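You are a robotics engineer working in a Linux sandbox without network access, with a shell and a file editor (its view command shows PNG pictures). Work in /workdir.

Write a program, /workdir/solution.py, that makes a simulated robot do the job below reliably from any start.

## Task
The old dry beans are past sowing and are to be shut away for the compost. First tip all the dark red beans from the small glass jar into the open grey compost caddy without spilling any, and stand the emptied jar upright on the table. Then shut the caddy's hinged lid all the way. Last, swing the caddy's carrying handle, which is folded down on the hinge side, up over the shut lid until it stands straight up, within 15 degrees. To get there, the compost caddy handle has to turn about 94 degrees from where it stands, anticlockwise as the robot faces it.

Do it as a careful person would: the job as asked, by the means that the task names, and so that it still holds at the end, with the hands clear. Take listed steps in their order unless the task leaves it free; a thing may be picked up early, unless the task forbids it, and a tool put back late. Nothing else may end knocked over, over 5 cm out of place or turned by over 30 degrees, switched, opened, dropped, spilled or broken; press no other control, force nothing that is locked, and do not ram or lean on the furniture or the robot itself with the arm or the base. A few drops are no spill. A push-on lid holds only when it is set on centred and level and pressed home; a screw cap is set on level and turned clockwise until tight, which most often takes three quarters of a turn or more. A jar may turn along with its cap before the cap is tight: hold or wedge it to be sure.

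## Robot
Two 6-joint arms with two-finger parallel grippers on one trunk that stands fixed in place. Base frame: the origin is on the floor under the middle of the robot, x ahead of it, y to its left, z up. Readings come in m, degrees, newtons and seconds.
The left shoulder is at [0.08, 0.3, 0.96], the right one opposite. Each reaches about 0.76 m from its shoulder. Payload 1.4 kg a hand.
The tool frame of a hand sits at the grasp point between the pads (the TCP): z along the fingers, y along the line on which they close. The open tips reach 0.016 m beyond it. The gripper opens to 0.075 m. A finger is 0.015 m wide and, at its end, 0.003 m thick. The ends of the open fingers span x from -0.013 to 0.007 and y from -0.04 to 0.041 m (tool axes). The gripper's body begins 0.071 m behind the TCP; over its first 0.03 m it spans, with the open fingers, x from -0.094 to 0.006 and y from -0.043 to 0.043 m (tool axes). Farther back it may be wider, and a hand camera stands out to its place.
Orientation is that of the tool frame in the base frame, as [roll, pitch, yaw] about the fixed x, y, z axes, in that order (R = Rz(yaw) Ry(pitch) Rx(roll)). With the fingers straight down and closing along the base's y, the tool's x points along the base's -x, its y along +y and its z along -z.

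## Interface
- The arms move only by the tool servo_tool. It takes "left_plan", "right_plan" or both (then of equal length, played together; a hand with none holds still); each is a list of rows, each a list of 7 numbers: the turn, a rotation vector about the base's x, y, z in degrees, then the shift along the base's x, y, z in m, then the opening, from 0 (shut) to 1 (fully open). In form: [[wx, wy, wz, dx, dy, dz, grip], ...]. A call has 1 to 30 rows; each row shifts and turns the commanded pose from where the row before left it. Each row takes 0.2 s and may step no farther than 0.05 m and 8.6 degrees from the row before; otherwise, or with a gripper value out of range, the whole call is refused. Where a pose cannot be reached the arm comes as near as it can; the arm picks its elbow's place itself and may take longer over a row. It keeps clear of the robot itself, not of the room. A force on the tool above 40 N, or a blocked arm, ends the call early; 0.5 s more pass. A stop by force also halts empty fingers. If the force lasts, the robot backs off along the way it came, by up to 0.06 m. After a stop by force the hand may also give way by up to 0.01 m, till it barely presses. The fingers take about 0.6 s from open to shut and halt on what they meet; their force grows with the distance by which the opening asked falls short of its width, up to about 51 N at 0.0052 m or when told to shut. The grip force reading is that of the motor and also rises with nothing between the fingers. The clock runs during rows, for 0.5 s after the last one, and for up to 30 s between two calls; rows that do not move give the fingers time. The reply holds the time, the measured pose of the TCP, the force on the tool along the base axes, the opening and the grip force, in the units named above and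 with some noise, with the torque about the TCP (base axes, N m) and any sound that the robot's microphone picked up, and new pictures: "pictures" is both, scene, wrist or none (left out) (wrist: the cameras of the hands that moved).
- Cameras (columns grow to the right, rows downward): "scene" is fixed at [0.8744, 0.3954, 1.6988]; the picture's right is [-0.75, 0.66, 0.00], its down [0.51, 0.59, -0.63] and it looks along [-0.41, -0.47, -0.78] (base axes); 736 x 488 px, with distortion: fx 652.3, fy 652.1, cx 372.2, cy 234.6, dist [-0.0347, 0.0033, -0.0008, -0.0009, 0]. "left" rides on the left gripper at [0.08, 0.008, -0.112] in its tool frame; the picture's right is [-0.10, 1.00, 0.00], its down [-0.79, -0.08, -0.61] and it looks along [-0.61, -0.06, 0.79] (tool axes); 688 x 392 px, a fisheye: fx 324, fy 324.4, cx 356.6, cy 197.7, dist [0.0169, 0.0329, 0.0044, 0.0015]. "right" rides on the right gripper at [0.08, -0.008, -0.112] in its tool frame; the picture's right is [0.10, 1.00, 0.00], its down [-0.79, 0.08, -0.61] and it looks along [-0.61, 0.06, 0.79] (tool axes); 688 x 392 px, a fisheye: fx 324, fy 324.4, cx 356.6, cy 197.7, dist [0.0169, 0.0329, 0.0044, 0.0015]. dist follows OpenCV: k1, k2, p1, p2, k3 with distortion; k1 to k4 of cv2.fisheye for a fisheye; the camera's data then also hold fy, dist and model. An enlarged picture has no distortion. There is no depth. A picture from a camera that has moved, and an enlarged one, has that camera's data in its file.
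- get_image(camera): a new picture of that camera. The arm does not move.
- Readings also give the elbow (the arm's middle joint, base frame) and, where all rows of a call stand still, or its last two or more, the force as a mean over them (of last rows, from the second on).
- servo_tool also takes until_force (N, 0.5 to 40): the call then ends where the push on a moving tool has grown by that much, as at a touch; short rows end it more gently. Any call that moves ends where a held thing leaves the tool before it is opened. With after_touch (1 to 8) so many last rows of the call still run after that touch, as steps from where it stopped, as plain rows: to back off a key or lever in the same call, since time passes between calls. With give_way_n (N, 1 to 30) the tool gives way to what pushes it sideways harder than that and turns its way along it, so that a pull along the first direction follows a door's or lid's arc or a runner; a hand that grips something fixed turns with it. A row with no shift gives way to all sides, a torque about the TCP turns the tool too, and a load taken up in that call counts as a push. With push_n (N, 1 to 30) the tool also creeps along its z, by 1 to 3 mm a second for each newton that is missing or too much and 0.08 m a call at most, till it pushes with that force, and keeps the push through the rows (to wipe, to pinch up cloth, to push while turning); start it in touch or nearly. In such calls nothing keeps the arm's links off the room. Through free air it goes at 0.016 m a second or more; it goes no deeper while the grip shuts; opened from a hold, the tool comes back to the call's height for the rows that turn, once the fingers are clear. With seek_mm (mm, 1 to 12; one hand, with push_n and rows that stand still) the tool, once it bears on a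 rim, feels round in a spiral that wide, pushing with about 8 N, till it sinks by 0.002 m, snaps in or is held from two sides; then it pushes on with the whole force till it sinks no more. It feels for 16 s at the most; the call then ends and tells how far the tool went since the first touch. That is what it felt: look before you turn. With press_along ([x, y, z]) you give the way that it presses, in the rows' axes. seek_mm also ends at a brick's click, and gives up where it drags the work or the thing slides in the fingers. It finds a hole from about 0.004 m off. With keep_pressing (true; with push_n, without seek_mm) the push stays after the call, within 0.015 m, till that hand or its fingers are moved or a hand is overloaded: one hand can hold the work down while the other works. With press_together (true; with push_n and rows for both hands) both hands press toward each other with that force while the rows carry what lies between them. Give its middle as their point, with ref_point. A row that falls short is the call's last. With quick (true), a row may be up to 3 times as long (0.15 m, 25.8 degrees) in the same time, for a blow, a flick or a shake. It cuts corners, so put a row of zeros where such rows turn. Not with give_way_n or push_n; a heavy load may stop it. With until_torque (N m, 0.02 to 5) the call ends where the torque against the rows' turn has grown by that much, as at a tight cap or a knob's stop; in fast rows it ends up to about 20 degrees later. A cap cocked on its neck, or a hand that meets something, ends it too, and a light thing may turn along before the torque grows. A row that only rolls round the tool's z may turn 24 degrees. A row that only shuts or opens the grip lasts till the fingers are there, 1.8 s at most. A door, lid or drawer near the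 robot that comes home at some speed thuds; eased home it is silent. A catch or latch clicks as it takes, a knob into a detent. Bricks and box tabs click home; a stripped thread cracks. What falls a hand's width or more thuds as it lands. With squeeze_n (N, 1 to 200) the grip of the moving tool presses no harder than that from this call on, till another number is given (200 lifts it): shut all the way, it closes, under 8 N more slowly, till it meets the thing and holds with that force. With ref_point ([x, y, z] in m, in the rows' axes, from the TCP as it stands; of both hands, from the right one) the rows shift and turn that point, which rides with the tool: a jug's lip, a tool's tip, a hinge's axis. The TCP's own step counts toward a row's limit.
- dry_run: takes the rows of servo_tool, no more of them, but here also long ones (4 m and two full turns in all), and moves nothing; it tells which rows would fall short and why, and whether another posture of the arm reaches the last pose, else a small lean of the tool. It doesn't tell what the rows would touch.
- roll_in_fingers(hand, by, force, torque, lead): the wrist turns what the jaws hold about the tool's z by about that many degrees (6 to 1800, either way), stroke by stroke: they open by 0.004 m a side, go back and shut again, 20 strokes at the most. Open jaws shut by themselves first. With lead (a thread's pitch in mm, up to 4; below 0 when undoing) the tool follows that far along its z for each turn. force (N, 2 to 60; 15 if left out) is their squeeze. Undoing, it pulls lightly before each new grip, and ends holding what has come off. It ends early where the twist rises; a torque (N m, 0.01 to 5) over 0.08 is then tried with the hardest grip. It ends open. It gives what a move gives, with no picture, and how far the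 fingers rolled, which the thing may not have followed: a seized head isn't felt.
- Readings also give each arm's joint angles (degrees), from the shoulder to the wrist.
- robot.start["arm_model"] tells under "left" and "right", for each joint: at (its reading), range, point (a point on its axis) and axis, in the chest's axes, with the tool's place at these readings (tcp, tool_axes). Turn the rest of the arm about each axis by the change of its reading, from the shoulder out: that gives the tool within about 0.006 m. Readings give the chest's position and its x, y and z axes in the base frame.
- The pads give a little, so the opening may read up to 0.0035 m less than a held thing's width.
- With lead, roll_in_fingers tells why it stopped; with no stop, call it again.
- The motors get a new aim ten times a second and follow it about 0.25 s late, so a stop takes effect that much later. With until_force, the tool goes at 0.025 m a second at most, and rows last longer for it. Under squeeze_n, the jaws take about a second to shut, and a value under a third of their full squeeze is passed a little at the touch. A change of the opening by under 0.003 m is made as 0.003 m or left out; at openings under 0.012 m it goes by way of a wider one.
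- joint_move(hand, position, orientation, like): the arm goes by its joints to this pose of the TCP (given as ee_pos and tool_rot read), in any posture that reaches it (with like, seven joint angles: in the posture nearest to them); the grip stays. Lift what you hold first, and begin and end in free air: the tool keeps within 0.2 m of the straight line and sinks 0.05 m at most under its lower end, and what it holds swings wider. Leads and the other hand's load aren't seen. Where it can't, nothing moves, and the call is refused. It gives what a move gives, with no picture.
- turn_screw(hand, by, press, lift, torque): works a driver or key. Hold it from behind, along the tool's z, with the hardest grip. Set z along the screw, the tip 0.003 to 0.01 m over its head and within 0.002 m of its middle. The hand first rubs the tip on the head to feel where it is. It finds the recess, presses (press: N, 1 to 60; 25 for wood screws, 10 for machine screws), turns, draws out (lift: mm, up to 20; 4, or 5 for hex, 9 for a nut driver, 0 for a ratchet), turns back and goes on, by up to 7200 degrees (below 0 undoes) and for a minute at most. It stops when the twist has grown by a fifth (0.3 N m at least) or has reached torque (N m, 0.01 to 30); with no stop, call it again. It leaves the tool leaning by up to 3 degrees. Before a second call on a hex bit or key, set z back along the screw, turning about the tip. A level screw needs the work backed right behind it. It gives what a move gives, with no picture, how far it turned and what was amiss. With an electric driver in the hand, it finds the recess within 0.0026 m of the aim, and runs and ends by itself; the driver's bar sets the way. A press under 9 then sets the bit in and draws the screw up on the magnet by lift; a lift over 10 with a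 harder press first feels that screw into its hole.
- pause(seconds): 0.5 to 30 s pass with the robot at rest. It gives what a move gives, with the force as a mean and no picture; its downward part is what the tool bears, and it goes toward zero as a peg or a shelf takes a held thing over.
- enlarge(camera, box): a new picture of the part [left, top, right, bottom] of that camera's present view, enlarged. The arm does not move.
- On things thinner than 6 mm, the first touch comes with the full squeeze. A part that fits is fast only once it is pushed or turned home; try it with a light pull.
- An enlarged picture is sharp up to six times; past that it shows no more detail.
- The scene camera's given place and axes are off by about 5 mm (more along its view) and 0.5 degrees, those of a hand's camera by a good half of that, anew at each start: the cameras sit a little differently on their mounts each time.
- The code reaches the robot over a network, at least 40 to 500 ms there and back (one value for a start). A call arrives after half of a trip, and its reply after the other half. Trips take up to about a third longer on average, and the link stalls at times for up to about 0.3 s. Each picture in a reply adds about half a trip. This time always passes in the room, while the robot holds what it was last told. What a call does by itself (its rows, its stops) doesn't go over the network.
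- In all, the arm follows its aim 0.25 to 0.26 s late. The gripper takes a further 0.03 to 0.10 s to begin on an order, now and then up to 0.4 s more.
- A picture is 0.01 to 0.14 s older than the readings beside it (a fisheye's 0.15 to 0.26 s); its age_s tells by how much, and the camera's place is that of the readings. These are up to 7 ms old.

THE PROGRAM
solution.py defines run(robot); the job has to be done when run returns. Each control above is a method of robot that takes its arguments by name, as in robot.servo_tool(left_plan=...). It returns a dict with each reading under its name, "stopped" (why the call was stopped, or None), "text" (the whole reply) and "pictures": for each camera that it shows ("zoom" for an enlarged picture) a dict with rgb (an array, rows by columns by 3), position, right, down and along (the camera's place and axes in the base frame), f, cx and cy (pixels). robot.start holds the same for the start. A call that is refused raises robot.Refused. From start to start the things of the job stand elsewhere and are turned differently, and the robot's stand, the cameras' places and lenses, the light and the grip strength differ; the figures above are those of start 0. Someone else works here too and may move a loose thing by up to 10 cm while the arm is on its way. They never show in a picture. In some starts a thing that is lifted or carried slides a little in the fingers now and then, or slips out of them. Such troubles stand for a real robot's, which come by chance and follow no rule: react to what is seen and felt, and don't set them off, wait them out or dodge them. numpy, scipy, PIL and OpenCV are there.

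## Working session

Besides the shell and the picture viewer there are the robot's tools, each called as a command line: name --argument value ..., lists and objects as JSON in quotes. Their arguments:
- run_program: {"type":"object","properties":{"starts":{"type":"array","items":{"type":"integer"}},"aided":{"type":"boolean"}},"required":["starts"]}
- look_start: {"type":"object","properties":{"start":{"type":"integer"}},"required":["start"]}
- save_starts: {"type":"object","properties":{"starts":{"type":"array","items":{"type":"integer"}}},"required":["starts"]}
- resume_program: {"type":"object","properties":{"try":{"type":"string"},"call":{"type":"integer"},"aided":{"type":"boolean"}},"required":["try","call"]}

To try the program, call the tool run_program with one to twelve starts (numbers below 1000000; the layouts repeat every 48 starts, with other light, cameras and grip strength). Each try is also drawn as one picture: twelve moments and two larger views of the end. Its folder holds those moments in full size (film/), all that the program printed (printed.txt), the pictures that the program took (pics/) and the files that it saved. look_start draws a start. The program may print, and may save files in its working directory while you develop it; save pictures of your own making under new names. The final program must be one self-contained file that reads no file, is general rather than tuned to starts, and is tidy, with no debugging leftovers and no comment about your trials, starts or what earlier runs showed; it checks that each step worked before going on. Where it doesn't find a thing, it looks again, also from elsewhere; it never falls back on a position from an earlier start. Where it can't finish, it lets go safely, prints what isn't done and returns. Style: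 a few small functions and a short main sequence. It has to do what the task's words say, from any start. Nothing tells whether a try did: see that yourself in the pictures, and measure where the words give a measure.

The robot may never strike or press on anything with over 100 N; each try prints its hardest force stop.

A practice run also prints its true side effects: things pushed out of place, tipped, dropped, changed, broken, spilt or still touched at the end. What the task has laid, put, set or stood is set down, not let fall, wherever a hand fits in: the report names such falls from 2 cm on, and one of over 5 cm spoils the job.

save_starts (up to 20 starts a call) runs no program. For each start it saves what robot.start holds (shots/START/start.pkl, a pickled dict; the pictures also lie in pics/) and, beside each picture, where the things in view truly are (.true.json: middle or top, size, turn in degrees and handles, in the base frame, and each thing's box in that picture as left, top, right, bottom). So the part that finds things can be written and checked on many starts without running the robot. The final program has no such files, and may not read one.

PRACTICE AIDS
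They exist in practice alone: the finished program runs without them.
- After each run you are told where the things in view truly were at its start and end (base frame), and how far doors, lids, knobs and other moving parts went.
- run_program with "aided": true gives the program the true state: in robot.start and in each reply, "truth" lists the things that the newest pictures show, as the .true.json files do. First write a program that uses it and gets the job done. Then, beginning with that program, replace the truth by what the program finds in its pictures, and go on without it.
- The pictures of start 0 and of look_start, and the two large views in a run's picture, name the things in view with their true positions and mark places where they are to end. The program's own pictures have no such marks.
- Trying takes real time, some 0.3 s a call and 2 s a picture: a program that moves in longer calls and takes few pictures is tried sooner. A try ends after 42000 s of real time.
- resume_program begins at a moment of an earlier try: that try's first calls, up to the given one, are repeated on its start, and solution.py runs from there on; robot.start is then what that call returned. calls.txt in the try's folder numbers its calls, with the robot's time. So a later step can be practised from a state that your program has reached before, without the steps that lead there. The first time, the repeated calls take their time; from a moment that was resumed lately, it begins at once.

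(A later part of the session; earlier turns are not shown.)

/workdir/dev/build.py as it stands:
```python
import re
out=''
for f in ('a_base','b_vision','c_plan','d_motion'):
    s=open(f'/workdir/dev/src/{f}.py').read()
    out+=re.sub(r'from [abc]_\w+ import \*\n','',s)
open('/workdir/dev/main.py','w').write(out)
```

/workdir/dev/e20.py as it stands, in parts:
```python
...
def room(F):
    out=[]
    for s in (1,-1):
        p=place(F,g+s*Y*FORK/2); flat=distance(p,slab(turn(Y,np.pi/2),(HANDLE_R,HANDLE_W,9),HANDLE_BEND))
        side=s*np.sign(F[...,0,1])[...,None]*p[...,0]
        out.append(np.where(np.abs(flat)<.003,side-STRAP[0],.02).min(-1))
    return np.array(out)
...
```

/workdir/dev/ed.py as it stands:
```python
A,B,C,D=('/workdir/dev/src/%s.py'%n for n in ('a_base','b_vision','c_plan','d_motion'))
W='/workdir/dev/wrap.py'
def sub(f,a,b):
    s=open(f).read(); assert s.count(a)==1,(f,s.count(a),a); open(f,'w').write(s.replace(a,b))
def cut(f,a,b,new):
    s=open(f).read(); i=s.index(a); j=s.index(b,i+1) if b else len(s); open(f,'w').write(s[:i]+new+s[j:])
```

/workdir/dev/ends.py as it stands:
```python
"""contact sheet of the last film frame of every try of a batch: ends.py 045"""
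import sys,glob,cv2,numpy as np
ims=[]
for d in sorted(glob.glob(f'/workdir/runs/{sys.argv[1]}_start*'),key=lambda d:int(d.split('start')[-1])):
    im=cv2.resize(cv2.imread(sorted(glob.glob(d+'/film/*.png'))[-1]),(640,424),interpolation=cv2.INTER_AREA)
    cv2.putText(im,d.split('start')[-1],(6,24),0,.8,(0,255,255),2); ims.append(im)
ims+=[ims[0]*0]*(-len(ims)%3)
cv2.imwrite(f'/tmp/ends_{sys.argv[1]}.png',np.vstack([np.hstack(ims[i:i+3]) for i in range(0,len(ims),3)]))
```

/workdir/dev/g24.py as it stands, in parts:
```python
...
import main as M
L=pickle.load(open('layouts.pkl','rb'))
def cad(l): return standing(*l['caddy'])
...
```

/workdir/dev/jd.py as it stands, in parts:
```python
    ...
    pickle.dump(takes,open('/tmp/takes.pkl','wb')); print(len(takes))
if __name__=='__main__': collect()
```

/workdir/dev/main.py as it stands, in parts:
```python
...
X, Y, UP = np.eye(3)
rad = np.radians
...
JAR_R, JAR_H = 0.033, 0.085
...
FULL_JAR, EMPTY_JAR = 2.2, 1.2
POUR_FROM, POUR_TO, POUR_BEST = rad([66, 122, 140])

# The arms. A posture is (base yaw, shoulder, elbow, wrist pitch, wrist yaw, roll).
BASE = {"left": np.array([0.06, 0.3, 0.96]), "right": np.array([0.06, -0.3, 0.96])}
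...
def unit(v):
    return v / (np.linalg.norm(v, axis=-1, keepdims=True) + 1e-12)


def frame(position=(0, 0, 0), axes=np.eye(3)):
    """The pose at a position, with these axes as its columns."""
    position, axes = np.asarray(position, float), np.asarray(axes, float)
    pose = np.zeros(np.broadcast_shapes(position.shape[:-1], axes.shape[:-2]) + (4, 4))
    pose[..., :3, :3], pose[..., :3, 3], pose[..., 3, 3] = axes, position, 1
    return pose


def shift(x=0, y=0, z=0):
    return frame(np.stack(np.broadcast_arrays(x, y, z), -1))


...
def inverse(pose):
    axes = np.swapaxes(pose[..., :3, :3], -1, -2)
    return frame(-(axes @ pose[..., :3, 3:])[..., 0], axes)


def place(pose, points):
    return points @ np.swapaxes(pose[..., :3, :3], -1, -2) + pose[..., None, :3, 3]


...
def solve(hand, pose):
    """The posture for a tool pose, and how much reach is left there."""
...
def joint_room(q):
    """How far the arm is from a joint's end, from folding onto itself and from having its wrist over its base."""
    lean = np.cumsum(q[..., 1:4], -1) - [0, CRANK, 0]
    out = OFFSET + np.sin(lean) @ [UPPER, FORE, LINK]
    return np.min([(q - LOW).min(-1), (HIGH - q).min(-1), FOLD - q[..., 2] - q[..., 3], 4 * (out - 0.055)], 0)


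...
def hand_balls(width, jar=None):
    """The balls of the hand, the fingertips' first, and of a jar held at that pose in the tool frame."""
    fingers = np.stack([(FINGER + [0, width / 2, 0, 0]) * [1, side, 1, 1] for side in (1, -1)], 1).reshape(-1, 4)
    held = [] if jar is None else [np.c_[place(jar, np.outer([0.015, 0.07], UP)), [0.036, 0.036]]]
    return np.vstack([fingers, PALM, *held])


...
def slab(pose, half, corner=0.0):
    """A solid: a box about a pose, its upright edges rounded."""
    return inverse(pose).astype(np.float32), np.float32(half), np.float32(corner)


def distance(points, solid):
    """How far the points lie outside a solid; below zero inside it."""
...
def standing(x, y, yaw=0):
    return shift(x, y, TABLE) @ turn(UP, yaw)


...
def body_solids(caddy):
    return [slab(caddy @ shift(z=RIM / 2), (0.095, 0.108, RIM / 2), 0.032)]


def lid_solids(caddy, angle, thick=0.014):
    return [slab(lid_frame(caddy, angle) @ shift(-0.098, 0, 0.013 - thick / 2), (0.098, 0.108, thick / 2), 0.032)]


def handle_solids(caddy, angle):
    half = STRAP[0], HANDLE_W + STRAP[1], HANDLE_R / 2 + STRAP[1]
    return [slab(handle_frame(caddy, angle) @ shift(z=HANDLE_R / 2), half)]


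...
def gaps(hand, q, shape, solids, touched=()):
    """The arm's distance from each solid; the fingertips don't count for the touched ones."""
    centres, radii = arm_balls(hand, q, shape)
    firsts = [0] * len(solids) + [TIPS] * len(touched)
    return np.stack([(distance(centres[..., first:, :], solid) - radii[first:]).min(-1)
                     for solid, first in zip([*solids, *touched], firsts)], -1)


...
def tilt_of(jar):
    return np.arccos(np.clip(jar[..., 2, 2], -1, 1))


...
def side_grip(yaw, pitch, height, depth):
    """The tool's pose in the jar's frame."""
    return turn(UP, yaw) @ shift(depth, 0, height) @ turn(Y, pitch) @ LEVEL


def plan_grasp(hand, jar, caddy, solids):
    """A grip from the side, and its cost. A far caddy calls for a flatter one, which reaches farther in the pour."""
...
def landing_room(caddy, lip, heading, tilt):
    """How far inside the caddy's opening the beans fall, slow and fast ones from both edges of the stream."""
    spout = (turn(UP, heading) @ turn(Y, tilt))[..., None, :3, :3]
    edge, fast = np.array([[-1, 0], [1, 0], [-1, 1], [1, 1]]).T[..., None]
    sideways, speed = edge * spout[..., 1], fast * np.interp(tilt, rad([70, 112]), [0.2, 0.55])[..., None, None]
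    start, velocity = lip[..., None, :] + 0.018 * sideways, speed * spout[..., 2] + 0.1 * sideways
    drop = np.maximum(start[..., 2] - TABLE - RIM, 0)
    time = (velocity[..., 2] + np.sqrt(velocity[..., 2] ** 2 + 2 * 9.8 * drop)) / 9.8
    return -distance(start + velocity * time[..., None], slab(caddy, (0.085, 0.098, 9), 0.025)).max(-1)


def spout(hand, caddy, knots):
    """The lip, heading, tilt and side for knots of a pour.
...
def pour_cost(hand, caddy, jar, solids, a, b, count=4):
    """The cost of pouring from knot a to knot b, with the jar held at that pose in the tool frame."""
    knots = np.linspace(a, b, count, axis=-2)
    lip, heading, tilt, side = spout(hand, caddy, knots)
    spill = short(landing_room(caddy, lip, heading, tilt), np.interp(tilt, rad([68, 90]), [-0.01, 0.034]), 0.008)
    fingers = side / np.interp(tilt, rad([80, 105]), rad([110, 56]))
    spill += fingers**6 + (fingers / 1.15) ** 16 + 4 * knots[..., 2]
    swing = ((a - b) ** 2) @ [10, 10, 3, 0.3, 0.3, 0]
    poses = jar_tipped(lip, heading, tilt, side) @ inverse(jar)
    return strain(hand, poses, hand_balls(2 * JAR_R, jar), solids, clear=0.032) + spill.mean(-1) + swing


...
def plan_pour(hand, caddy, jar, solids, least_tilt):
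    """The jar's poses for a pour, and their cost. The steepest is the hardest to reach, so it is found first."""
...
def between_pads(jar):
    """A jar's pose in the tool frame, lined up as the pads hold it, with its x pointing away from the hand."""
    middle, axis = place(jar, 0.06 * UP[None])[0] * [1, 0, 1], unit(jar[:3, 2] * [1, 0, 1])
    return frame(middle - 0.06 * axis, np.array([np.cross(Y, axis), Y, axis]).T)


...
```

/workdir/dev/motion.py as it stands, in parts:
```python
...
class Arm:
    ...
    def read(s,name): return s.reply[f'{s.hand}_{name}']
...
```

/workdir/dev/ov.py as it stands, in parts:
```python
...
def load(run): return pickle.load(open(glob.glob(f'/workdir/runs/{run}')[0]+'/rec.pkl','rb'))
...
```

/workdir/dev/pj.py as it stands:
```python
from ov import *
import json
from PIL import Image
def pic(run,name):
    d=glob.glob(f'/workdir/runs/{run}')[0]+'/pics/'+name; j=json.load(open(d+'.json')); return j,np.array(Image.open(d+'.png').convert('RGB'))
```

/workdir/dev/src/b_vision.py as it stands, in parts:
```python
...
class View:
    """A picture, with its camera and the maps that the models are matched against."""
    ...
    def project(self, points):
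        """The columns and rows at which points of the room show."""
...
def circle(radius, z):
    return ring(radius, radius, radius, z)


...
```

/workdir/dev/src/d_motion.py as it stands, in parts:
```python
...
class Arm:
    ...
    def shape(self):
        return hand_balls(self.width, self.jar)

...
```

View /tmp/p3.png

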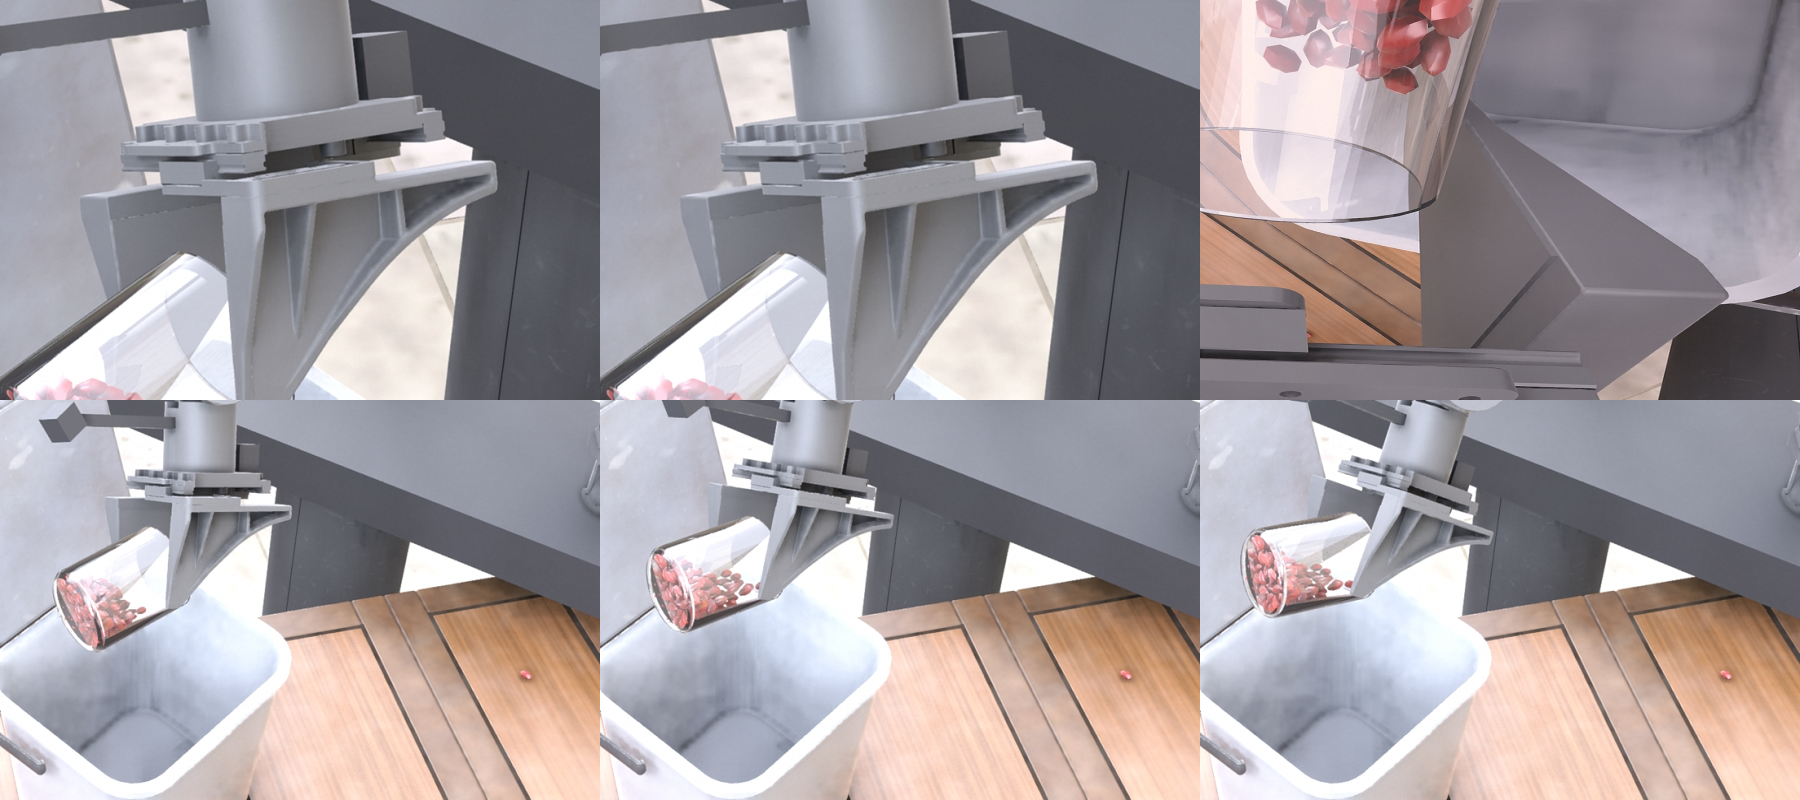

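```bash
cd /workdir/dev; cat > fl.py <<'EOF'
from pj import *
np.set_printoptions(precision=3)
def ray(v,u,w,z):
    from scipy.optimize import least_squares
    return np.r_[least_squares(lambda p:np.array(v.project(np.r_[p,z]))-[u,w],[.5,0]).x,z]
j,rgb=pic('045_start1112','116_scene'); v=View({**j,'rgb':rgb},[]); b=ray(v,565,301,.744); print('bean',b)
tool=frame([0.5545,0.0452,1.0215],Rotation.from_euler('xyz',[-142.1,-10.3,-31.5],degrees=True).as_matrix())
jar=tool@inverse(side_grip(0,rad(24),.062,0)); jar[:3,3]+=np.array([.576,.038,1.024])-place(jar,.0425*UP[None])[0]
c=place(jar,circle(JAR_R,JAR_H)); lip=c[c[:,2].argmin()]; print('axis',jar[:3,2],'tilt',np.degrees(tilt_of(jar)),'lip',lip,'side',np.degrees(np.arctan2(-jar[2,1],-jar[2,0])))
print('to bean',b-lip,unit((b-lip)*[1,1,0]))
cad=standing(.554,.038,np.arctan2(-.09-.038,.528-.554)); print('lip in caddy',place(inverse(cad),lip[None]))
for d in (unit(jar[:3,2]*[1,1,0]),unit((b-lip)*[1,1,0])):
    s=np.arange(0,.3,.002); o=distance(lip+s[:,None]*d,slab(cad,(.086,.099,9),.028)); r=s[np.argmax(o>0)]; print('to rim',r,'speed needed',r/np.sqrt(2*(lip[2]-.928)/9.8))
j,rgb=pic('046_start1112','043_zoom'); v=View({**j,'rgb':rgb},[]); k=rgb.shape[0]/480
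for z in (lip[2],lip[2]-.03,.928,.8): print('speck if at z',ray(v,(1137-842)*k,250*k,z))
EOF
python fl.py
```

```text
bean [0.197 0.27  0.744]
axis [-0.946  0.287  0.152] tilt 81.23202950060164 lip [0.53  0.048 0.998] side 37.700398267682104
to bean [-0.333  0.222 -0.254] [-0.832  0.555 -0.   ]
lip in caddy [[-0.005 -0.026  0.258]]
to rim 0.074 speed needed 0.6185613998284688
to rim 0.08 speed needed 0.668715026841588
speck if at z [0.516 0.072 0.998]
speck if at z [0.49  0.059 0.968]
speck if at z [0.456 0.042 0.928]
speck if at z [ 0.345 -0.013  0.8  ]
```

```bash
cd /workdir/dev; cat > ps.py <<'EOF'
"""pour planner variants over all layouts: ps.py part variant..."""
import sys,pickle,types,numpy as np
SRC=open('main.py').read()
SP='np.interp(tilt, rad([70, 112]), [0.2, 0.55])[..., None, None]'; MG='np.interp(tilt, rad([68, 90]), [-0.01, 0.034])'
V={'base':[],
   'c55':[(SP,'0.55')],
   'c55m':[(SP,'0.55'),(MG,'np.interp(tilt, rad([66, 80]), [-0.01, 0.034])')],
   'c65m':[(SP,'0.65'),(MG,'np.interp(tilt, rad([66, 80]), [-0.01, 0.03])')],
}
exec(open('ps_more.py').read())
def mod(name):
    s=SRC
    for a,b in V[name]: assert s.count(a)==1,a; s=s.replace(a,b)
    m=types.ModuleType(name); exec(s,m.__dict__); return m
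if __name__=='__main__':
    part=int(sys.argv[1]); L=pickle.load(open('layouts.pkl','rb'))
    for name in sys.argv[2:]:
        M=mod(name); out={}
        for k,l in L.items():
            if k%2!=part: continue
            cad=M.standing(*l['caddy']); jar=M.standing(*l['jar'])
            so=M.body_solids(cad)+M.lid_solids(cad,M.LID_OPEN)+M.handle_solids(cad,M.HANDLE_DOWN)+M.TRUNK+M.PLANTS
            M.RNG=np.random.default_rng(k)
            hand,(hold,c)=min(((h,M.plan_grasp(h,jar,cad,so)) for h in M.BASE),key=lambda p:p[1][1])
            held=M.between_pads(M.inverse(hold))
            if M.inverse(held)[0,3]<-.01: held=M.between_pads(M.inverse(M.side_grip(0,M.rad(24),.062,0)))
            jars,price=M.plan_pour(hand,cad,held,so,M.POUR_TO)
            out[k]=dict(hand=hand,cad=cad,held=held,jars=jars,price=price,so=so)
        pickle.dump(out,open(f'/tmp/ps_{name}_{part}.pkl','wb'))
EOF
: > ps_more.py
cat > ps2.py <<'EOF'
import sys,pickle; from main import *
np.set_printoptions(precision=0,suppress=True,linewidth=220)
def stats(o):
    J=shift(z=.005)@o['jars']; h=o['hand']; tool=J@inverse(o['held']); q,slack=solve(h,tool)
    gap=gaps(h,q,hand_balls(.066,o['held']),o['so']).min(); tilt=np.degrees(tilt_of(J)); side=np.degrees(np.arctan2(-J[:,2,1],-J[:,2,0]))
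    ax=J[:,:3,2]; dn=unit(-UP+ax*ax[:,2:]); lip=J[:,:3,3]+JAR_H*ax+JAR_R*dn; mouth=slab(o['cad'],(.085,.098,9),.025)
    sp=np.arange(0,1.5,.01); vmax=[]
    for p,a in zip(lip,ax):
        v=sp[:,None]*a; t=(v[:,2]+np.sqrt(v[:,2]**2+19.6*max(p[2]-.928,0)))/9.8
        d=distance(p+v*t[:,None],mouth)>-.005; vmax.append(sp[np.argmax(d)] if d.any() else 1.5)
    at=lambda x,T:np.interp(T,tilt,x); T=[75,82,90,100,110,120]
    return np.r_[o['price'],gap*1e3,slack.min()*1e3,np.degrees(joint_room(q).min()),tilt[-1],at(vmax,T)*100,at(-distance(lip,mouth),T)*1e3,at(np.abs(side),T),at(lip[:,2]-.928,[82,110])*1e3]
if __name__=='__main__':
  print('%14s price gap slack room end | vmax@75 82 90 100 110 120 | room@same | side@same | h82 h110'%'')
  for name in sys.argv[1:]:
    O={**pickle.load(open(f'/tmp/ps_{name}_0.pkl','rb')),**pickle.load(open(f'/tmp/ps_{name}_1.pkl','rb'))}
    S=np.array([stats(O[k]) for k in sorted(O)])
    for p in (0,10,50,90,100): print('%8s %4d'%(name,p),' '.join('%4.0f'%x for x in np.percentile(S,p,0)))
EOF
export OMP_NUM_THREADS=1; time (python ps.py 0 base c55 c55m c65m & python ps.py 1 base c55 c55m c65m; wait); python ps2.py base c55 c55m c65m
```

```text
Still running in the background as job /tmp/bash_jobs.1000/ef6382083a20 (pid 16259).
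```

```bash
cat /tmp/bash_jobs.1000/ef6382083a20/stdout /tmp/bash_jobs.1000/ef6382083a20/stderr
```

```text
               price gap slack room end | vmax@75 82 90 100 110 120 | room@same | side@same | h82 h110
    base    0    0   33    2    1  122   37   47   57   69   79   84   43   53   59   59   51   43   22   21   14    4    1    1   66   54
    base   10    0   37    5    2  122   42   54   66   86  101  104   54   64   64   60   56   51   32   31   31   26   21   19   67   57
    base   50    1   44   15    3  133   60   74   92  117  140  150   67   71   73   71   69   64   46   45   41   35   35   33   68   79
    base   90    4   50   25    5  139   82   93  108  138  150  150   75   81   83   82   79   76   75   75   70   62   51   52  188  116
    base  100    5   55  126   13  139  106  112  129  150  150  150   80   83   85   84   85   84   84   83   78   67   58   55  203  189
     c55    0    0   30    1    1  122   57   68   74   78   82   85   31   41   46   48   46   30   22   20   19   13    8    6   59   52
     c55   10    1   36    3    2  122   66   74   80   93   95   98   37   47   51   56   52   46   29   29   28   28   22   19   65   63
     c55   50    2   45   14    3  130   79   90  100  122  140  150   49   54   59   62   65   61   50   45   41   35   35   35   67   84
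     c55   90    5   49   24    5  139   93   98  113  146  150  150   72   78   81   81   79   76   86   82   73   63   52   51  197  122
     c55  100    9   54  114   14  139  108  112  127  150  150  150   79   82   83   85   85   85   96   90   81   67   58   55  215  189
    c55m    0    0   31   -0    0  122   63   67   72   78   82   85   31   40   45   48   46   30   21   22   21   14    8    6   60   55
    c55m   10    1   35    3    1  122   70   75   80   92   92   95   44   44   51   53   47   46   30   28   27   27   24   22   65   63
    c55m   50    2   44   13    3  128   83   89  100  121  136  144   50   53   57   60   65   60   49   45   43   36   35   36   66   87
    c55m   90    6   48   24    5  138   86   95  110  145  150  150   74   75   76   79   79   76   87   82   73   63   52   52  196  137
    c55m  100   11   54  104   13  139  101  107  125  150  150  150   79   77   84   84   85   85   97   90   81   67   58   55  218  189
    c65m    0    0   24   -2   -1  122   72   75   79   85   88   91   29   31   36   41   40   28   19   20   20   14    9    6   63   55
    c65m   10    1   34    2    1  122   78   82   88  101  100  101   35   39   46   45   42   42   28   28   25   28   23   22   64   64
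    c65m   50    2   45   14    3  128   88   94  104  129  144  148   41   46   51   56   57   56   49   47   43   35   35   36   65   84
    c65m   90    7   48   24    5  138   94  106  124  148  150  150   65   68   70   74   77   74   83   78   72   61   52   52  191  129
    c65m  100   22   55  100   14  139  104  116  133  150  150  150   74   75   78   81   83   85   96   90   81   68   58   58  209  177

real	16m19.516s
user	30m15.806s
sys	0m3.346s
```

```bash
cd /workdir/dev; cat > e1_tmp.py <<'EOF'
from ed import *
sub(C,'''    sideways, speed = edge * spout[..., 1], fast * np.interp(tilt, rad([70, 112]), [0.2, 0.55])[..., None, None]
''','''    sideways, speed = edge * spout[..., 1], fast * BEAN_SPEED
''')
sub(C,'np.interp(tilt, rad([68, 90]), [-0.01, 0.034])','np.interp(tilt, rad([66, 80]), [-0.01, 0.034])')
sub(A,'POUR_FROM, POUR_TO, POUR_BEST = rad([66, 122, 140])\n','POUR_FROM, POUR_TO, POUR_BEST = rad([66, 122, 140])\nBEAN_SPEED = 0.55  # Of a fast one at the lip (m/s), which even the first bean to tumble off the heap can be.\n')
EOF
python e1_tmp.py && python build.py && awk 'length>120' main.py; rm e1_tmp.py; printf 'def run(robot):\n    robot.pause(seconds=0.5)\n' > ../solution.py
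```

```text
(no output)
```

resume_program --try "045_start1112" --call 38

```text
start 1112: the program ran to its end; ended at 116 s after 1 calls; force stops 0; side effects: seed jar is still touched; picture: runs/049_start1112/film.png
truly, at the start (base frame, m): jar of bean seeds middle [0.604, -0.233, 0.783], turned -80.0 degrees; compost caddy middle [0.554, 0.038, 0.834], turned 169.0 degrees; patio table top [0.682, 0.138, 0.74], turned -45.0 degrees; compost caddy lid middle [0.528, -0.09, 1.019], turned to 108.0 degrees (shut 0.0, open 108.0); compost caddy handle middle [0.535, -0.054, 0.893], turned to -94.0 degrees (shut -94.0, open 94.0); garden trowel middle [0.612, 0.393, 0.755], turned -37.0 degrees; watering can middle [0.297, 0.566, 0.846], turned 135.0 degrees; sponge middle [0.117, 0.421, 0.756]; leaf stalk middle [0.615, 0.575, 1.02], turned to -0.0 degrees (shut 0.0, open 60.0); elephant ear plant middle [0.743, 0.488, 0.898], turned -45.0 degrees; grey clay pot middle [0.742, 0.488, 0.812], turned -45.0 degrees
truly, at the end (base frame, m): jar of bean seeds middle [0.594, -0.232, 0.84], turned -67.0 degrees; compost caddy middle [0.554, 0.038, 0.834], turned 169.0 degrees; patio table top [0.682, 0.138, 0.74], turned -45.0 degrees; compost caddy lid middle [0.528, -0.09, 1.019], turned to 108.0 degrees (shut 0.0, open 108.0); compost caddy handle middle [0.535, -0.054, 0.893], turned to -94.0 degrees (shut -94.0, open 94.0); watering can middle [0.297, 0.566, 0.846], turned 135.0 degrees; soil scoop middle [0.919, -0.099, 0.761], turned -35.0 degrees; green mixing tub middle [0.962, -0.382, 0.776], turned -45.0 degrees; sponge middle [0.117, 0.421, 0.756]; leaf stalk middle [0.615, 0.575, 1.02], turned to -0.0 degrees (shut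 0.0, open 60.0)
truly, parts that move: compost caddy lid turns from 0 (shut) to 108 (open) degrees: 108 at the start, 108 to 108 on the way, 108 at the end; compost caddy handle turns from -94 (shut) to 94 (open) degrees: -94 at the start, -94 to -94 on the way, -94 at the end; leaf stalk turns from 0 (shut) to 60 (open) degrees: -0 at the start, -0 to -0 on the way, -0 at the end
```

```bash
cd /workdir; cp dev/main.py solution.py
```

```text
(no output)
```

run_program --starts '[1123,1124,1125,1126,1127,1128,1129,1130,1131,1132,1153,1160]'

```text
start 1123: the program ran to its end; ended at 237 s after 93 calls; force stops 0; side effects: none; picture: runs/050_start1123/film.png
truly, at the start (base frame, m): jar of bean seeds middle [0.607, -0.199, 0.783], turned -134.0 degrees; compost caddy middle [0.604, 0.084, 0.834], turned 106.0 degrees; patio table top [0.83, -0.035, 0.74], turned -90.0 degrees; compost caddy lid middle [0.479, 0.047, 1.019], turned to 108.0 degrees (shut 0.0, open 108.0); compost caddy handle middle [0.514, 0.058, 0.893], turned to -94.0 degrees (shut -94.0, open 94.0); sponge middle [0.63, 0.565, 0.756]; green mixing tub middle [0.66, -0.6, 0.776], turned -90.0 degrees
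truly, at the end (base frame, m): jar of bean seeds middle [0.616, -0.199, 0.783], turned -144.0 degrees; compost caddy middle [0.604, 0.084, 0.834], turned 106.0 degrees; patio table top [0.83, -0.035, 0.74], turned -90.0 degrees; compost caddy lid middle [0.605, 0.084, 0.935], turned to -0.0 degrees (shut 0.0, open 108.0); compost caddy handle middle [0.598, 0.082, 0.994], turned to -3.8 degrees (shut -94.0, open 94.0)
truly, parts that move: compost caddy lid turns from 0 (shut) to 108 (open) degrees: 108 at the start, -0 to 108 on the way, -0 at the end; compost caddy handle turns from -94 (shut) to 94 (open) degrees: -94 at the start, -94 to -3.8 on the way, -3.8 at the end

start 1124: the program ran to its end; ended at 277 s after 125 calls; force stops 0; side effects: none; picture: runs/050_start1124/film.png
truly, at the start (base frame, m): jar of bean seeds middle [0.796, -0.093, 0.783], turned 126.0 degrees; compost caddy middle [0.6, 0.068, 0.834], turned 2.0 degrees; patio table top [0.718, 0.173, 0.74], turned -45.0 degrees; compost caddy lid middle [0.596, 0.199, 1.019], turned to 108.0 degrees (shut 0.0, open 108.0); compost caddy handle middle [0.598, 0.162, 0.893], turned to -94.0 degrees (shut -94.0, open 94.0); garden trowel middle [0.647, 0.428, 0.755], turned -37.0 degrees; sponge middle [0.152, 0.456, 0.756]; watering can middle [0.332, 0.601, 0.846], turned 135.0 degrees; leaf stalk middle [0.65, 0.61, 1.02], turned to -0.0 degrees (shut 0.0, open 60.0); elephant ear plant middle [0.778, 0.523, 0.898], turned -45.0 degrees; grey clay pot middle [0.777, 0.524, 0.812], turned -45.0 degrees
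truly, at the end (base frame, m): jar of bean seeds middle [0.738, -0.094, 0.783], turned 128.0 degrees; compost caddy middle [0.602, 0.067, 0.834], turned 2.0 degrees; patio table top [0.718, 0.173, 0.74], turned -45.0 degrees; compost caddy lid middle [0.602, 0.066, 0.935], turned to -0.0 degrees (shut 0.0, open 108.0); compost caddy handle middle [0.602, 0.063, 0.994], turned to 2.9 degrees (shut -94.0, open 94.0); watering can middle [0.332, 0.601, 0.846], turned 135.0 degrees; sponge middle [0.152, 0.456, 0.756]
truly, parts that move: compost caddy lid turns from 0 (shut) to 108 (open) degrees: 108 at the start, -0 to 108 on the way, -0 at the end; compost caddy handle turns from -94 (shut) to 94 (open) degrees: -94 at the start, -94 to 2.9 on the way, 2.9 at the end; leaf stalk turns from 0 (shut) to 60 (open) degrees: -0 at the start, -0 to -0 on the way, -0 at the end; leaf stalk turns from 0 (shut) to 60 (open) degrees: -0 at the start, -0 to -0 on the way, -0 at the end; leaf stalk turns from 0 (shut) to 60 (open) degrees: 0 at the start, 0 to 0 on the way, 0 at the end; leaf stalk turns from 0 (shut) to 60 (open) degrees: -0 at the start, -0 to -0 on the way, -0 at the end

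start 1125: the program ran to its end; ended at 238 s after 99 calls; force stops 0; side effects: none; picture: runs/050_start1125/film.png
truly, at the start (base frame, m): jar of bean seeds middle [0.745, -0.105, 0.783], turned 65.0 degrees; compost caddy middle [0.512, 0.052, 0.834], turned -112.0 degrees; patio table top [0.682, 0.138, 0.74], turned -45.0 degrees; compost caddy lid middle [0.633, 0.003, 1.019], turned to 108.0 degrees (shut 0.0, open 108.0); compost caddy handle middle [0.599, 0.016, 0.893], turned to -94.0 degrees (shut -94.0, open 94.0); garden trowel middle [0.612, 0.393, 0.755], turned -37.0 degrees; watering can middle [0.297, 0.566, 0.846], turned 135.0 degrees; sponge middle [0.117, 0.421, 0.756]; leaf stalk middle [0.615, 0.575, 1.02], turned to -0.0 degrees (shut 0.0, open 60.0); elephant ear plant middle [0.743, 0.488, 0.898], turned -45.0 degrees; grey clay pot middle [0.742, 0.488, 0.812], turned -45.0 degrees
truly, at the end (base frame, m): jar of bean seeds middle [0.742, -0.1, 0.783], turned 63.0 degrees; compost caddy middle [0.512, 0.052, 0.834], turned -112.0 degrees; patio table top [0.682, 0.138, 0.74], turned -45.0 degrees; compost caddy lid middle [0.512, 0.052, 0.935], turned to -0.0 degrees (shut 0.0, open 108.0); compost caddy handle middle [0.514, 0.051, 0.994], turned to -0.9 degrees (shut -94.0, open 94.0); watering can middle [0.297, 0.566, 0.846], turned 135.0 degrees; sponge middle [0.117, 0.421, 0.756]; leaf stalk middle [0.615, 0.575, 1.02], turned to -0.0 degrees (shut 0.0, open 60.0)
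truly, parts that move: compost caddy lid turns from 0 (shut) to 108 (open) degrees: 108 at the start, -0 to 108 on the way, -0 at the end; compost caddy handle turns from -94 (shut) to 94 (open) degrees: -94 at the start, -94 to -0.9 on the way, -0.9 at the end; leaf stalk turns from 0 (shut) to 60 (open) degrees: -0 at the start, -0 to -0 on the way, -0 at the end

start 1126: the program ran to its end; ended at 339 s after 126 calls; force stops 0; side effects: none; picture: runs/050_start1126/film.png
truly, at the start (base frame, m): jar of bean seeds middle [0.82, -0.293, 0.783], turned -1.0 degrees; compost caddy middle [0.493, 0.147, 0.834], turned -111.0 degrees; patio table top [0.718, 0.103, 0.74], turned -45.0 degrees; compost caddy lid middle [0.615, 0.101, 1.019], turned to 108.0 degrees (shut 0.0, open 108.0); compost caddy handle middle [0.581, 0.114, 0.893], turned to -94.0 degrees (shut -94.0, open 94.0); sponge middle [0.152, 0.385, 0.756]; watering can middle [0.332, 0.53, 0.846], turned 135.0 degrees; garden trowel middle [0.647, 0.358, 0.755], turned -37.0 degrees; leaf stalk middle [0.65, 0.54, 1.02], turned to -0.0 degrees (shut 0.0, open 60.0); elephant ear bulb middle [0.443, 0.717, 0.789], turned 115.0 degrees
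truly, at the end (base frame, m): jar of bean seeds middle [0.7, -0.306, 0.783], turned -1.0 degrees; compost caddy middle [0.493, 0.147, 0.834], turned -111.0 degrees; compost caddy lid middle [0.492, 0.148, 0.935], turned to -0.0 degrees (shut 0.0, open 108.0); compost caddy handle middle [0.493, 0.147, 0.994], turned to -0.0 degrees (shut -94.0, open 94.0); watering can middle [0.332, 0.53, 0.846], turned 135.0 degrees; sponge middle [0.152, 0.385, 0.756]
truly, parts that move: compost caddy lid turns from 0 (shut) to 108 (open) degrees: 108 at the start, -0 to 108 on the way, -0 at the end; compost caddy handle turns from -94 (shut) to 94 (open) degrees: -94 at the start, -94 to -0 on the way, -0 at the end; leaf stalk turns from 0 (shut) to 60 (open) degrees: -0 at the start, -0 to -0 on the way, -0 at the end

start 1127: the program ran to its end; ended at 226 s after 95 calls; force stops 0; side effects: none; picture: runs/050_start1127/film.png
truly, at the start (base frame, m): jar of bean seeds middle [0.724, -0.266, 0.783], turned -73.0 degrees; compost caddy middle [0.533, -0.003, 0.834], turned 29.0 degrees; patio table top [0.682, 0.138, 0.74], turned -45.0 degrees; compost caddy lid middle [0.471, 0.111, 1.019], turned to 108.0 degrees (shut 0.0, open 108.0); compost caddy handle middle [0.489, 0.079, 0.893], turned to -94.0 degrees (shut -94.0, open 94.0); garden trowel middle [0.612, 0.393, 0.755], turned -37.0 degrees; watering can middle [0.297, 0.566, 0.846], turned 135.0 degrees; sponge middle [0.117, 0.421, 0.756]; leaf stalk middle [0.615, 0.575, 1.02], turned to -0.0 degrees (shut 0.0, open 60.0); elephant ear plant middle [0.743, 0.488, 0.898], turned -45.0 degrees; grey clay pot middle [0.742, 0.488, 0.812], turned -45.0 degrees
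truly, at the end (base frame, m): jar of bean seeds middle [0.731, -0.264, 0.783], turned -73.0 degrees; compost caddy middle [0.533, -0.003, 0.834], turned 29.0 degrees; patio table top [0.682, 0.138, 0.74], turned -45.0 degrees; compost caddy lid middle [0.534, -0.004, 0.935], turned to -0.0 degrees (shut 0.0, open 108.0); compost caddy handle middle [0.532, -0.001, 0.994], turned to -1.4 degrees (shut -94.0, open 94.0); watering can middle [0.297, 0.566, 0.846], turned 135.0 degrees; sponge middle [0.117, 0.421, 0.756]; leaf stalk middle [0.615, 0.575, 1.02], turned to -0.0 degrees (shut 0.0, open 60.0)
truly, parts that move: compost caddy lid turns from 0 (shut) to 108 (open) degrees: 108 at the start, -0 to 108 on the way, -0 at the end; compost caddy handle turns from -94 (shut) to 94 (open) degrees: -94 at the start, -94 to -1.4 on the way, -1.4 at the end; leaf stalk turns from 0 (shut) to 60 (open) degrees: -0 at the start, -0 to -0 on the way, -0 at the end

start 1128: the program ran to its end; ended at 287 s after 126 calls; force stops 0; side effects: none; picture: runs/050_start1128/film.png
truly, at the start (base frame, m): jar of bean seeds middle [0.769, -0.033, 0.783], turned 61.0 degrees; compost caddy middle [0.474, 0.1, 0.834], turned -31.0 degrees; patio table top [0.718, 0.173, 0.74], turned -45.0 degrees; compost caddy lid middle [0.541, 0.211, 1.019], turned to 108.0 degrees (shut 0.0, open 108.0); compost caddy handle middle [0.523, 0.18, 0.893], turned to -94.0 degrees (shut -94.0, open 94.0); sponge middle [0.152, 0.456, 0.756]; watering can middle [0.332, 0.601, 0.846], turned 135.0 degrees; garden trowel middle [0.647, 0.428, 0.755], turned -37.0 degrees
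truly, at the end (base frame, m): jar of bean seeds middle [0.728, -0.032, 0.783], turned 57.0 degrees; compost caddy middle [0.477, 0.097, 0.834], turned -31.0 degrees; patio table top [0.718, 0.173, 0.74], turned -45.0 degrees; compost caddy lid middle [0.476, 0.096, 0.935], turned to -0.0 degrees (shut 0.0, open 108.0); compost caddy handle middle [0.475, 0.094, 0.994], turned to 1.8 degrees (shut -94.0, open 94.0); watering can middle [0.332, 0.601, 0.846], turned 135.0 degrees; sponge middle [0.152, 0.456, 0.756]
truly, parts that move: compost caddy lid turns from 0 (shut) to 108 (open) degrees: 108 at the start, -0 to 108 on the way, -0 at the end; compost caddy handle turns from -94 (shut) to 94 (open) degrees: -94 at the start, -94 to 1.8 on the way, 1.8 at the end; leaf stalk turns from 0 (shut) to 60 (open) degrees: -0 at the start, -0 to -0 on the way, -0 at the end; leaf stalk turns from 0 (shut) to 60 (open) degrees: 0 at the start, 0 to 0 on the way, 0 at the end; leaf stalk turns from 0 (shut) to 60 (open) degrees: -0 at the start, -0 to -0 on the way, -0 at the end; leaf stalk turns from 0 (shut) to 60 (open) degrees: -0 at the start, -0 to -0 on the way, -0 at the end

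start 1129: the program ran to its end; ended at 251 s after 92 calls; force stops 0; side effects: none; picture: runs/050_start1129/film.png
truly, at the start (base frame, m): jar of bean seeds middle [0.605, -0.033, 0.783], turned -177.0 degrees; compost caddy middle [0.402, 0.169, 0.834], turned -14.0 degrees; patio table top [0.647, 0.173, 0.74], turned -45.0 degrees; compost caddy lid middle [0.434, 0.295, 1.019], turned to 108.0 degrees (shut 0.0, open 108.0); compost caddy handle middle [0.425, 0.26, 0.893], turned to -94.0 degrees (shut -94.0, open 94.0); garden trowel middle [0.577, 0.428, 0.755], turned -37.0 degrees; watering can middle [0.262, 0.601, 0.846], turned 135.0 degrees; leaf stalk middle [0.579, 0.61, 1.02], turned to -0.0 degrees (shut 0.0, open 60.0); elephant ear plant middle [0.707, 0.523, 0.898], turned -45.0 degrees; grey clay pot middle [0.707, 0.524, 0.812], turned -45.0 degrees; elephant ear bulb middle [0.373, 0.788, 0.789], turned 115.0 degrees
truly, at the end (base frame, m): jar of bean seeds middle [0.611, -0.027, 0.783], turned -178.0 degrees; compost caddy middle [0.402, 0.167, 0.834], turned -15.0 degrees; patio table top [0.647, 0.173, 0.74], turned -45.0 degrees; compost caddy lid middle [0.402, 0.166, 0.935], turned to -0.0 degrees (shut 0.0, open 108.0); compost caddy handle middle [0.401, 0.16, 0.994], turned to 4.5 degrees (shut -94.0, open 94.0); watering can middle [0.262, 0.601, 0.846], turned 135.0 degrees; leaf stalk middle [0.579, 0.61, 1.02], turned to -0.0 degrees (shut 0.0, open 60.0)
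truly, parts that move: compost caddy lid turns from 0 (shut) to 108 (open) degrees: 108 at the start, -0 to 108 on the way, -0 at the end; compost caddy handle turns from -94 (shut) to 94 (open) degrees: -94 at the start, -94 to 4.5 on the way, 4.5 at the end; leaf stalk turns from 0 (shut) to 60 (open) degrees: -0 at the start, -0 to -0 on the way, -0 at the end; leaf stalk turns from 0 (shut) to 60 (open) degrees: -0 at the start, -0 to -0 on the way, -0 at the end; leaf stalk turns from 0 (shut) to 60 (open) degrees: -0 at the start, -0 to -0 on the way, -0 at the end; leaf stalk turns from 0 (shut) to 60 (open) degrees: 0 at the start, 0 to 0 on the way, 0 at the end

start 1130: the program ran to its end; ended at 221 s after 97 calls; force stops 0; side effects: none; picture: runs/050_start1130/film.png
truly, at the start (base frame, m): jar of bean seeds middle [0.597, -0.179, 0.783], turned 57.0 degrees; compost caddy middle [0.613, 0.094, 0.834], turned 67.0 degrees; patio table top [0.83, -0.035, 0.74], turned -90.0 degrees; compost caddy lid middle [0.493, 0.145, 1.019], turned to 108.0 degrees (shut 0.0, open 108.0); compost caddy handle middle [0.527, 0.131, 0.893], turned to -94.0 degrees (shut -94.0, open 94.0); sponge middle [0.63, 0.565, 0.756]; green mixing tub middle [0.66, -0.6, 0.776], turned -90.0 degrees
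truly, at the end (base frame, m): jar of bean seeds middle [0.598, -0.181, 0.783], turned 51.0 degrees; compost caddy middle [0.613, 0.094, 0.834], turned 67.0 degrees; patio table top [0.83, -0.035, 0.74], turned -90.0 degrees; compost caddy lid middle [0.614, 0.094, 0.935], turned to -0.0 degrees (shut 0.0, open 108.0); compost caddy handle middle [0.614, 0.094, 0.994], turned to 0.1 degrees (shut -94.0, open 94.0)
truly, parts that move: compost caddy lid turns from 0 (shut) to 108 (open) degrees: 108 at the start, -0 to 108 on the way, -0 at the end; compost caddy handle turns from -94 (shut) to 94 (open) degrees: -94 at the start, -94 to 0.1 on the way, 0.1 at the end

start 1131: the program ran to its end; ended at 236 s after 93 calls; force stops 0; side effects: none; picture: runs/050_start1131/film.png
truly, at the start (base frame, m): jar of bean seeds middle [0.704, -0.107, 0.783], turned -9.0 degrees; compost caddy middle [0.617, 0.137, 0.834], turned 69.0 degrees; patio table top [0.83, 0.065, 0.74], turned -90.0 degrees; compost caddy lid middle [0.496, 0.184, 1.019], turned to 108.0 degrees (shut 0.0, open 108.0); compost caddy handle middle [0.53, 0.171, 0.893], turned to -94.0 degrees (shut -94.0, open 94.0); green mixing tub middle [0.66, -0.5, 0.776], turned -90.0 degrees
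truly, at the end (base frame, m): jar of bean seeds middle [0.705, -0.107, 0.783], turned -9.0 degrees; compost caddy middle [0.617, 0.137, 0.834], turned 69.0 degrees; patio table top [0.83, 0.065, 0.74], turned -90.0 degrees; compost caddy lid middle [0.618, 0.136, 0.935], turned to -0.0 degrees (shut 0.0, open 108.0); compost caddy handle middle [0.617, 0.137, 0.994], turned to 0.0 degrees (shut -94.0, open 94.0)
truly, parts that move: compost caddy lid turns from 0 (shut) to 108 (open) degrees: 108 at the start, -0 to 108 on the way, -0 at the end; compost caddy handle turns from -94 (shut) to 94 (open) degrees: -94 at the start, -94 to 0 on the way, 0 at the end

start 1132: the program ran to its end; ended at 258 s after 123 calls; force stops 0; side effects: none; picture: runs/050_start1132/film.png
truly, at the start (base frame, m): jar of bean seeds middle [0.664, -0.152, 0.783], turned 171.0 degrees; compost caddy middle [0.488, -0.02, 0.834], turned -107.0 degrees; patio table top [0.682, 0.138, 0.74], turned -45.0 degrees; compost caddy lid middle [0.613, -0.059, 1.019], turned to 108.0 degrees (shut 0.0, open 108.0); compost caddy handle middle [0.578, -0.048, 0.893], turned to -94.0 degrees (shut -94.0, open 94.0); garden trowel middle [0.612, 0.393, 0.755], turned -37.0 degrees; watering can middle [0.297, 0.566, 0.846], turned 135.0 degrees; sponge middle [0.117, 0.421, 0.756]; leaf stalk middle [0.615, 0.575, 1.02], turned to -0.0 degrees (shut 0.0, open 60.0); elephant ear plant middle [0.743, 0.488, 0.898], turned -45.0 degrees; grey clay pot middle [0.742, 0.488, 0.812], turned -45.0 degrees
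truly, at the end (base frame, m): jar of bean seeds middle [0.658, -0.15, 0.783], turned 172.0 degrees; compost caddy middle [0.488, -0.02, 0.834], turned -107.0 degrees; patio table top [0.682, 0.138, 0.74], turned -45.0 degrees; compost caddy lid middle [0.487, -0.019, 0.935], turned to -0.0 degrees (shut 0.0, open 108.0); compost caddy handle middle [0.49, -0.02, 0.994], turned to -1.2 degrees (shut -94.0, open 94.0); watering can middle [0.297, 0.566, 0.846], turned 135.0 degrees; sponge middle [0.117, 0.421, 0.756]; leaf stalk middle [0.615, 0.575, 1.02], turned to -0.0 degrees (shut 0.0, open 60.0)
truly, parts that move: compost caddy lid turns from 0 (shut) to 108 (open) degrees: 108 at the start, -0 to 108 on the way, -0 at the end; compost caddy handle turns from -94 (shut) to 94 (open) degrees: -94 at the start, -94 to -1.2 on the way, -1.2 at the end; leaf stalk turns from 0 (shut) to 60 (open) degrees: -0 at the start, -0 to -0 on the way, -0 at the end
empty_jar: the right arm stopped in row 1 (right hand): the held thing left the tool; the commanded pose is now the measured one

start 1153: the program ran to its end; ended at 313 s after 134 calls; force stops 0; side effects: none; picture: runs/050_start1153/film.png
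truly, at the start (base frame, m): jar of bean seeds middle [0.732, -0.159, 0.783], turned 53.0 degrees; compost caddy middle [0.618, 0.129, 0.834], turned -167.0 degrees; patio table top [0.718, 0.173, 0.74], turned -45.0 degrees; compost caddy lid middle [0.648, 0.002, 1.019], turned to 108.0 degrees (shut 0.0, open 108.0); compost caddy handle middle [0.639, 0.038, 0.893], turned to -94.0 degrees (shut -94.0, open 94.0); garden trowel middle [0.647, 0.428, 0.755], turned -37.0 degrees; sponge middle [0.152, 0.456, 0.756]; watering can middle [0.332, 0.601, 0.846], turned 135.0 degrees; leaf stalk middle [0.65, 0.61, 1.02], turned to -0.0 degrees (shut 0.0, open 60.0); elephant ear plant middle [0.778, 0.523, 0.898], turned -45.0 degrees; grey clay pot middle [0.777, 0.524, 0.812], turned -45.0 degrees
truly, at the end (base frame, m): jar of bean seeds middle [0.726, -0.16, 0.783], turned 56.0 degrees; compost caddy middle [0.618, 0.129, 0.834], turned -167.0 degrees; patio table top [0.718, 0.173, 0.74], turned -45.0 degrees; compost caddy lid middle [0.618, 0.13, 0.935], turned to -0.0 degrees (shut 0.0, open 108.0); compost caddy handle middle [0.617, 0.132, 0.994], turned to 1.5 degrees (shut -94.0, open 94.0); watering can middle [0.332, 0.601, 0.846], turned 135.0 degrees; sponge middle [0.152, 0.456, 0.756]
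truly, parts that move: compost caddy lid turns from 0 (shut) to 108 (open) degrees: 108 at the start, -0 to 108 on the way, -0 at the end; compost caddy handle turns from -94 (shut) to 94 (open) degrees: -94 at the start, -94 to 1.5 on the way, 1.5 at the end; leaf stalk turns from 0 (shut) to 60 (open) degrees: -0 at the start, -0 to -0 on the way, -0 at the end; leaf stalk turns from 0 (shut) to 60 (open) degrees: -0 at the start, -0 to -0 on the way, -0 at the end; leaf stalk turns from 0 (shut) to 60 (open) degrees: 0 at the start, 0 to 0 on the way, 0 at the end; leaf stalk turns from 0 (shut) to 60 (open) degrees: -0 at the start, -0 to -0 on the way, -0 at the end
empty_jar: the right arm stopped in row 12 (right hand): the held thing left the tool; the commanded pose is now the measured one
empty_jar: the caddy doesn't stand where the hand expects it
empty_jar: the caddy doesn't stand where the hand expects it
empty_jar: the caddy doesn't stand where the hand expects it

start 1160: the program ran to its end; ended at 236 s after 97 calls; force stops 0; side effects: none; picture: runs/050_start1160/film.png
truly, at the start (base frame, m): jar of bean seeds middle [0.604, -0.233, 0.783], turned -80.0 degrees; compost caddy middle [0.554, 0.038, 0.834], turned 169.0 degrees; patio table top [0.682, 0.138, 0.74], turned -45.0 degrees; compost caddy lid middle [0.528, -0.09, 1.019], turned to 108.0 degrees (shut 0.0, open 108.0); compost caddy handle middle [0.535, -0.054, 0.893], turned to -94.0 degrees (shut -94.0, open 94.0); garden trowel middle [0.612, 0.393, 0.755], turned -37.0 degrees; watering can middle [0.297, 0.566, 0.846], turned 135.0 degrees; sponge middle [0.117, 0.421, 0.756]; leaf stalk middle [0.615, 0.575, 1.02], turned to -0.0 degrees (shut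 0.0, open 60.0); elephant ear plant middle [0.743, 0.488, 0.898], turned -45.0 degrees; grey clay pot middle [0.742, 0.488, 0.812], turned -45.0 degrees
truly, at the end (base frame, m): jar of bean seeds middle [0.614, -0.238, 0.783], turned -71.0 degrees; compost caddy middle [0.557, 0.037, 0.834], turned 169.0 degrees; patio table top [0.682, 0.138, 0.74], turned -45.0 degrees; compost caddy lid middle [0.558, 0.038, 0.935], turned to -0.0 degrees (shut 0.0, open 108.0); compost caddy handle middle [0.558, 0.041, 0.994], turned to 2.2 degrees (shut -94.0, open 94.0); watering can middle [0.297, 0.566, 0.846], turned 135.0 degrees; sponge middle [0.117, 0.421, 0.756]
truly, parts that move: compost caddy lid turns from 0 (shut) to 108 (open) degrees: 108 at the start, -0 to 108 on the way, -0 at the end; compost caddy handle turns from -94 (shut) to 94 (open) degrees: -94 at the start, -94 to 2.2 on the way, 2.2 at the end; leaf stalk turns from 0 (shut) to 60 (open) degrees: -0 at the start, -0 to -0 on the way, -0 at the end; leaf stalk turns from 0 (shut) to 60 (open) degrees: -0 at the start, -0 to -0 on the way, -0 at the end; leaf stalk turns from 0 (shut) to 60 (open) degrees: -0 at the start, -0 to -0 on the way, -0 at the end; leaf stalk turns from 0 (shut) to 60 (open) degrees: 0 at the start, 0 to 0 on the way, 0 at the end
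```

```bash
cd /workdir; OMP_NUM_THREADS=1 python dev/stray.py 050; python dev/ends.py 050; ls runs/050_start1153/pics/*.png | xargs -n1 basename | tr '\n' ' '; python - <<'EOF'
import cv2,glob,numpy as np
fs=sorted(glob.glob('runs/050_start1153/pics/*right.png'))[-13:-1]
ims=[]
for f in fs:
    im=cv2.resize(cv2.imread(f),(460,262),interpolation=cv2.INTER_AREA); cv2.putText(im,f[-13:-4],(4,18),0,.6,(0,255,255),2); ims.append(im)
cv2.imwrite('/tmp/p4.png',np.vstack([np.hstack(ims[i:i+3]) for i in range(0,12,3)]))
e=cv2.imread('/tmp/ends_050.png'); cv2.imwrite('/tmp/ends_050.png',cv2.resize(e,None,fx=.75,fy=.75,interpolation=cv2.INTER_AREA))
EOF
```

```text
050_start1126 75 406 8 0.13
12 tries 1 spots
000_left.png 000_right.png 000_scene.png 007_scene.png 011_scene.png 012_right.png 017_right.png 019_right.png 023_right.png 027_right.png 032_scene.png 036_scene.png 037_right.png 042_right.png 044_right.png 047_right.png 051_right.png 056_right.png 061_scene.png 062_right.png 063_right.png 067_scene.png 068_right.png 069_right.png 073_scene.png 074_right.png 075_right.png 079_scene.png 080_right.png 095_right.png 107_right.png 108_scene.png 109_scene.png 112_scene.png 114_scene.png 115_scene.png 122_scene.png 132_scene.png 135_scene.png 136_right.png 138_right.png 141_right.png 148_scene.png 149_zoom.png 155_scene.png 156_zoom.png 
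```

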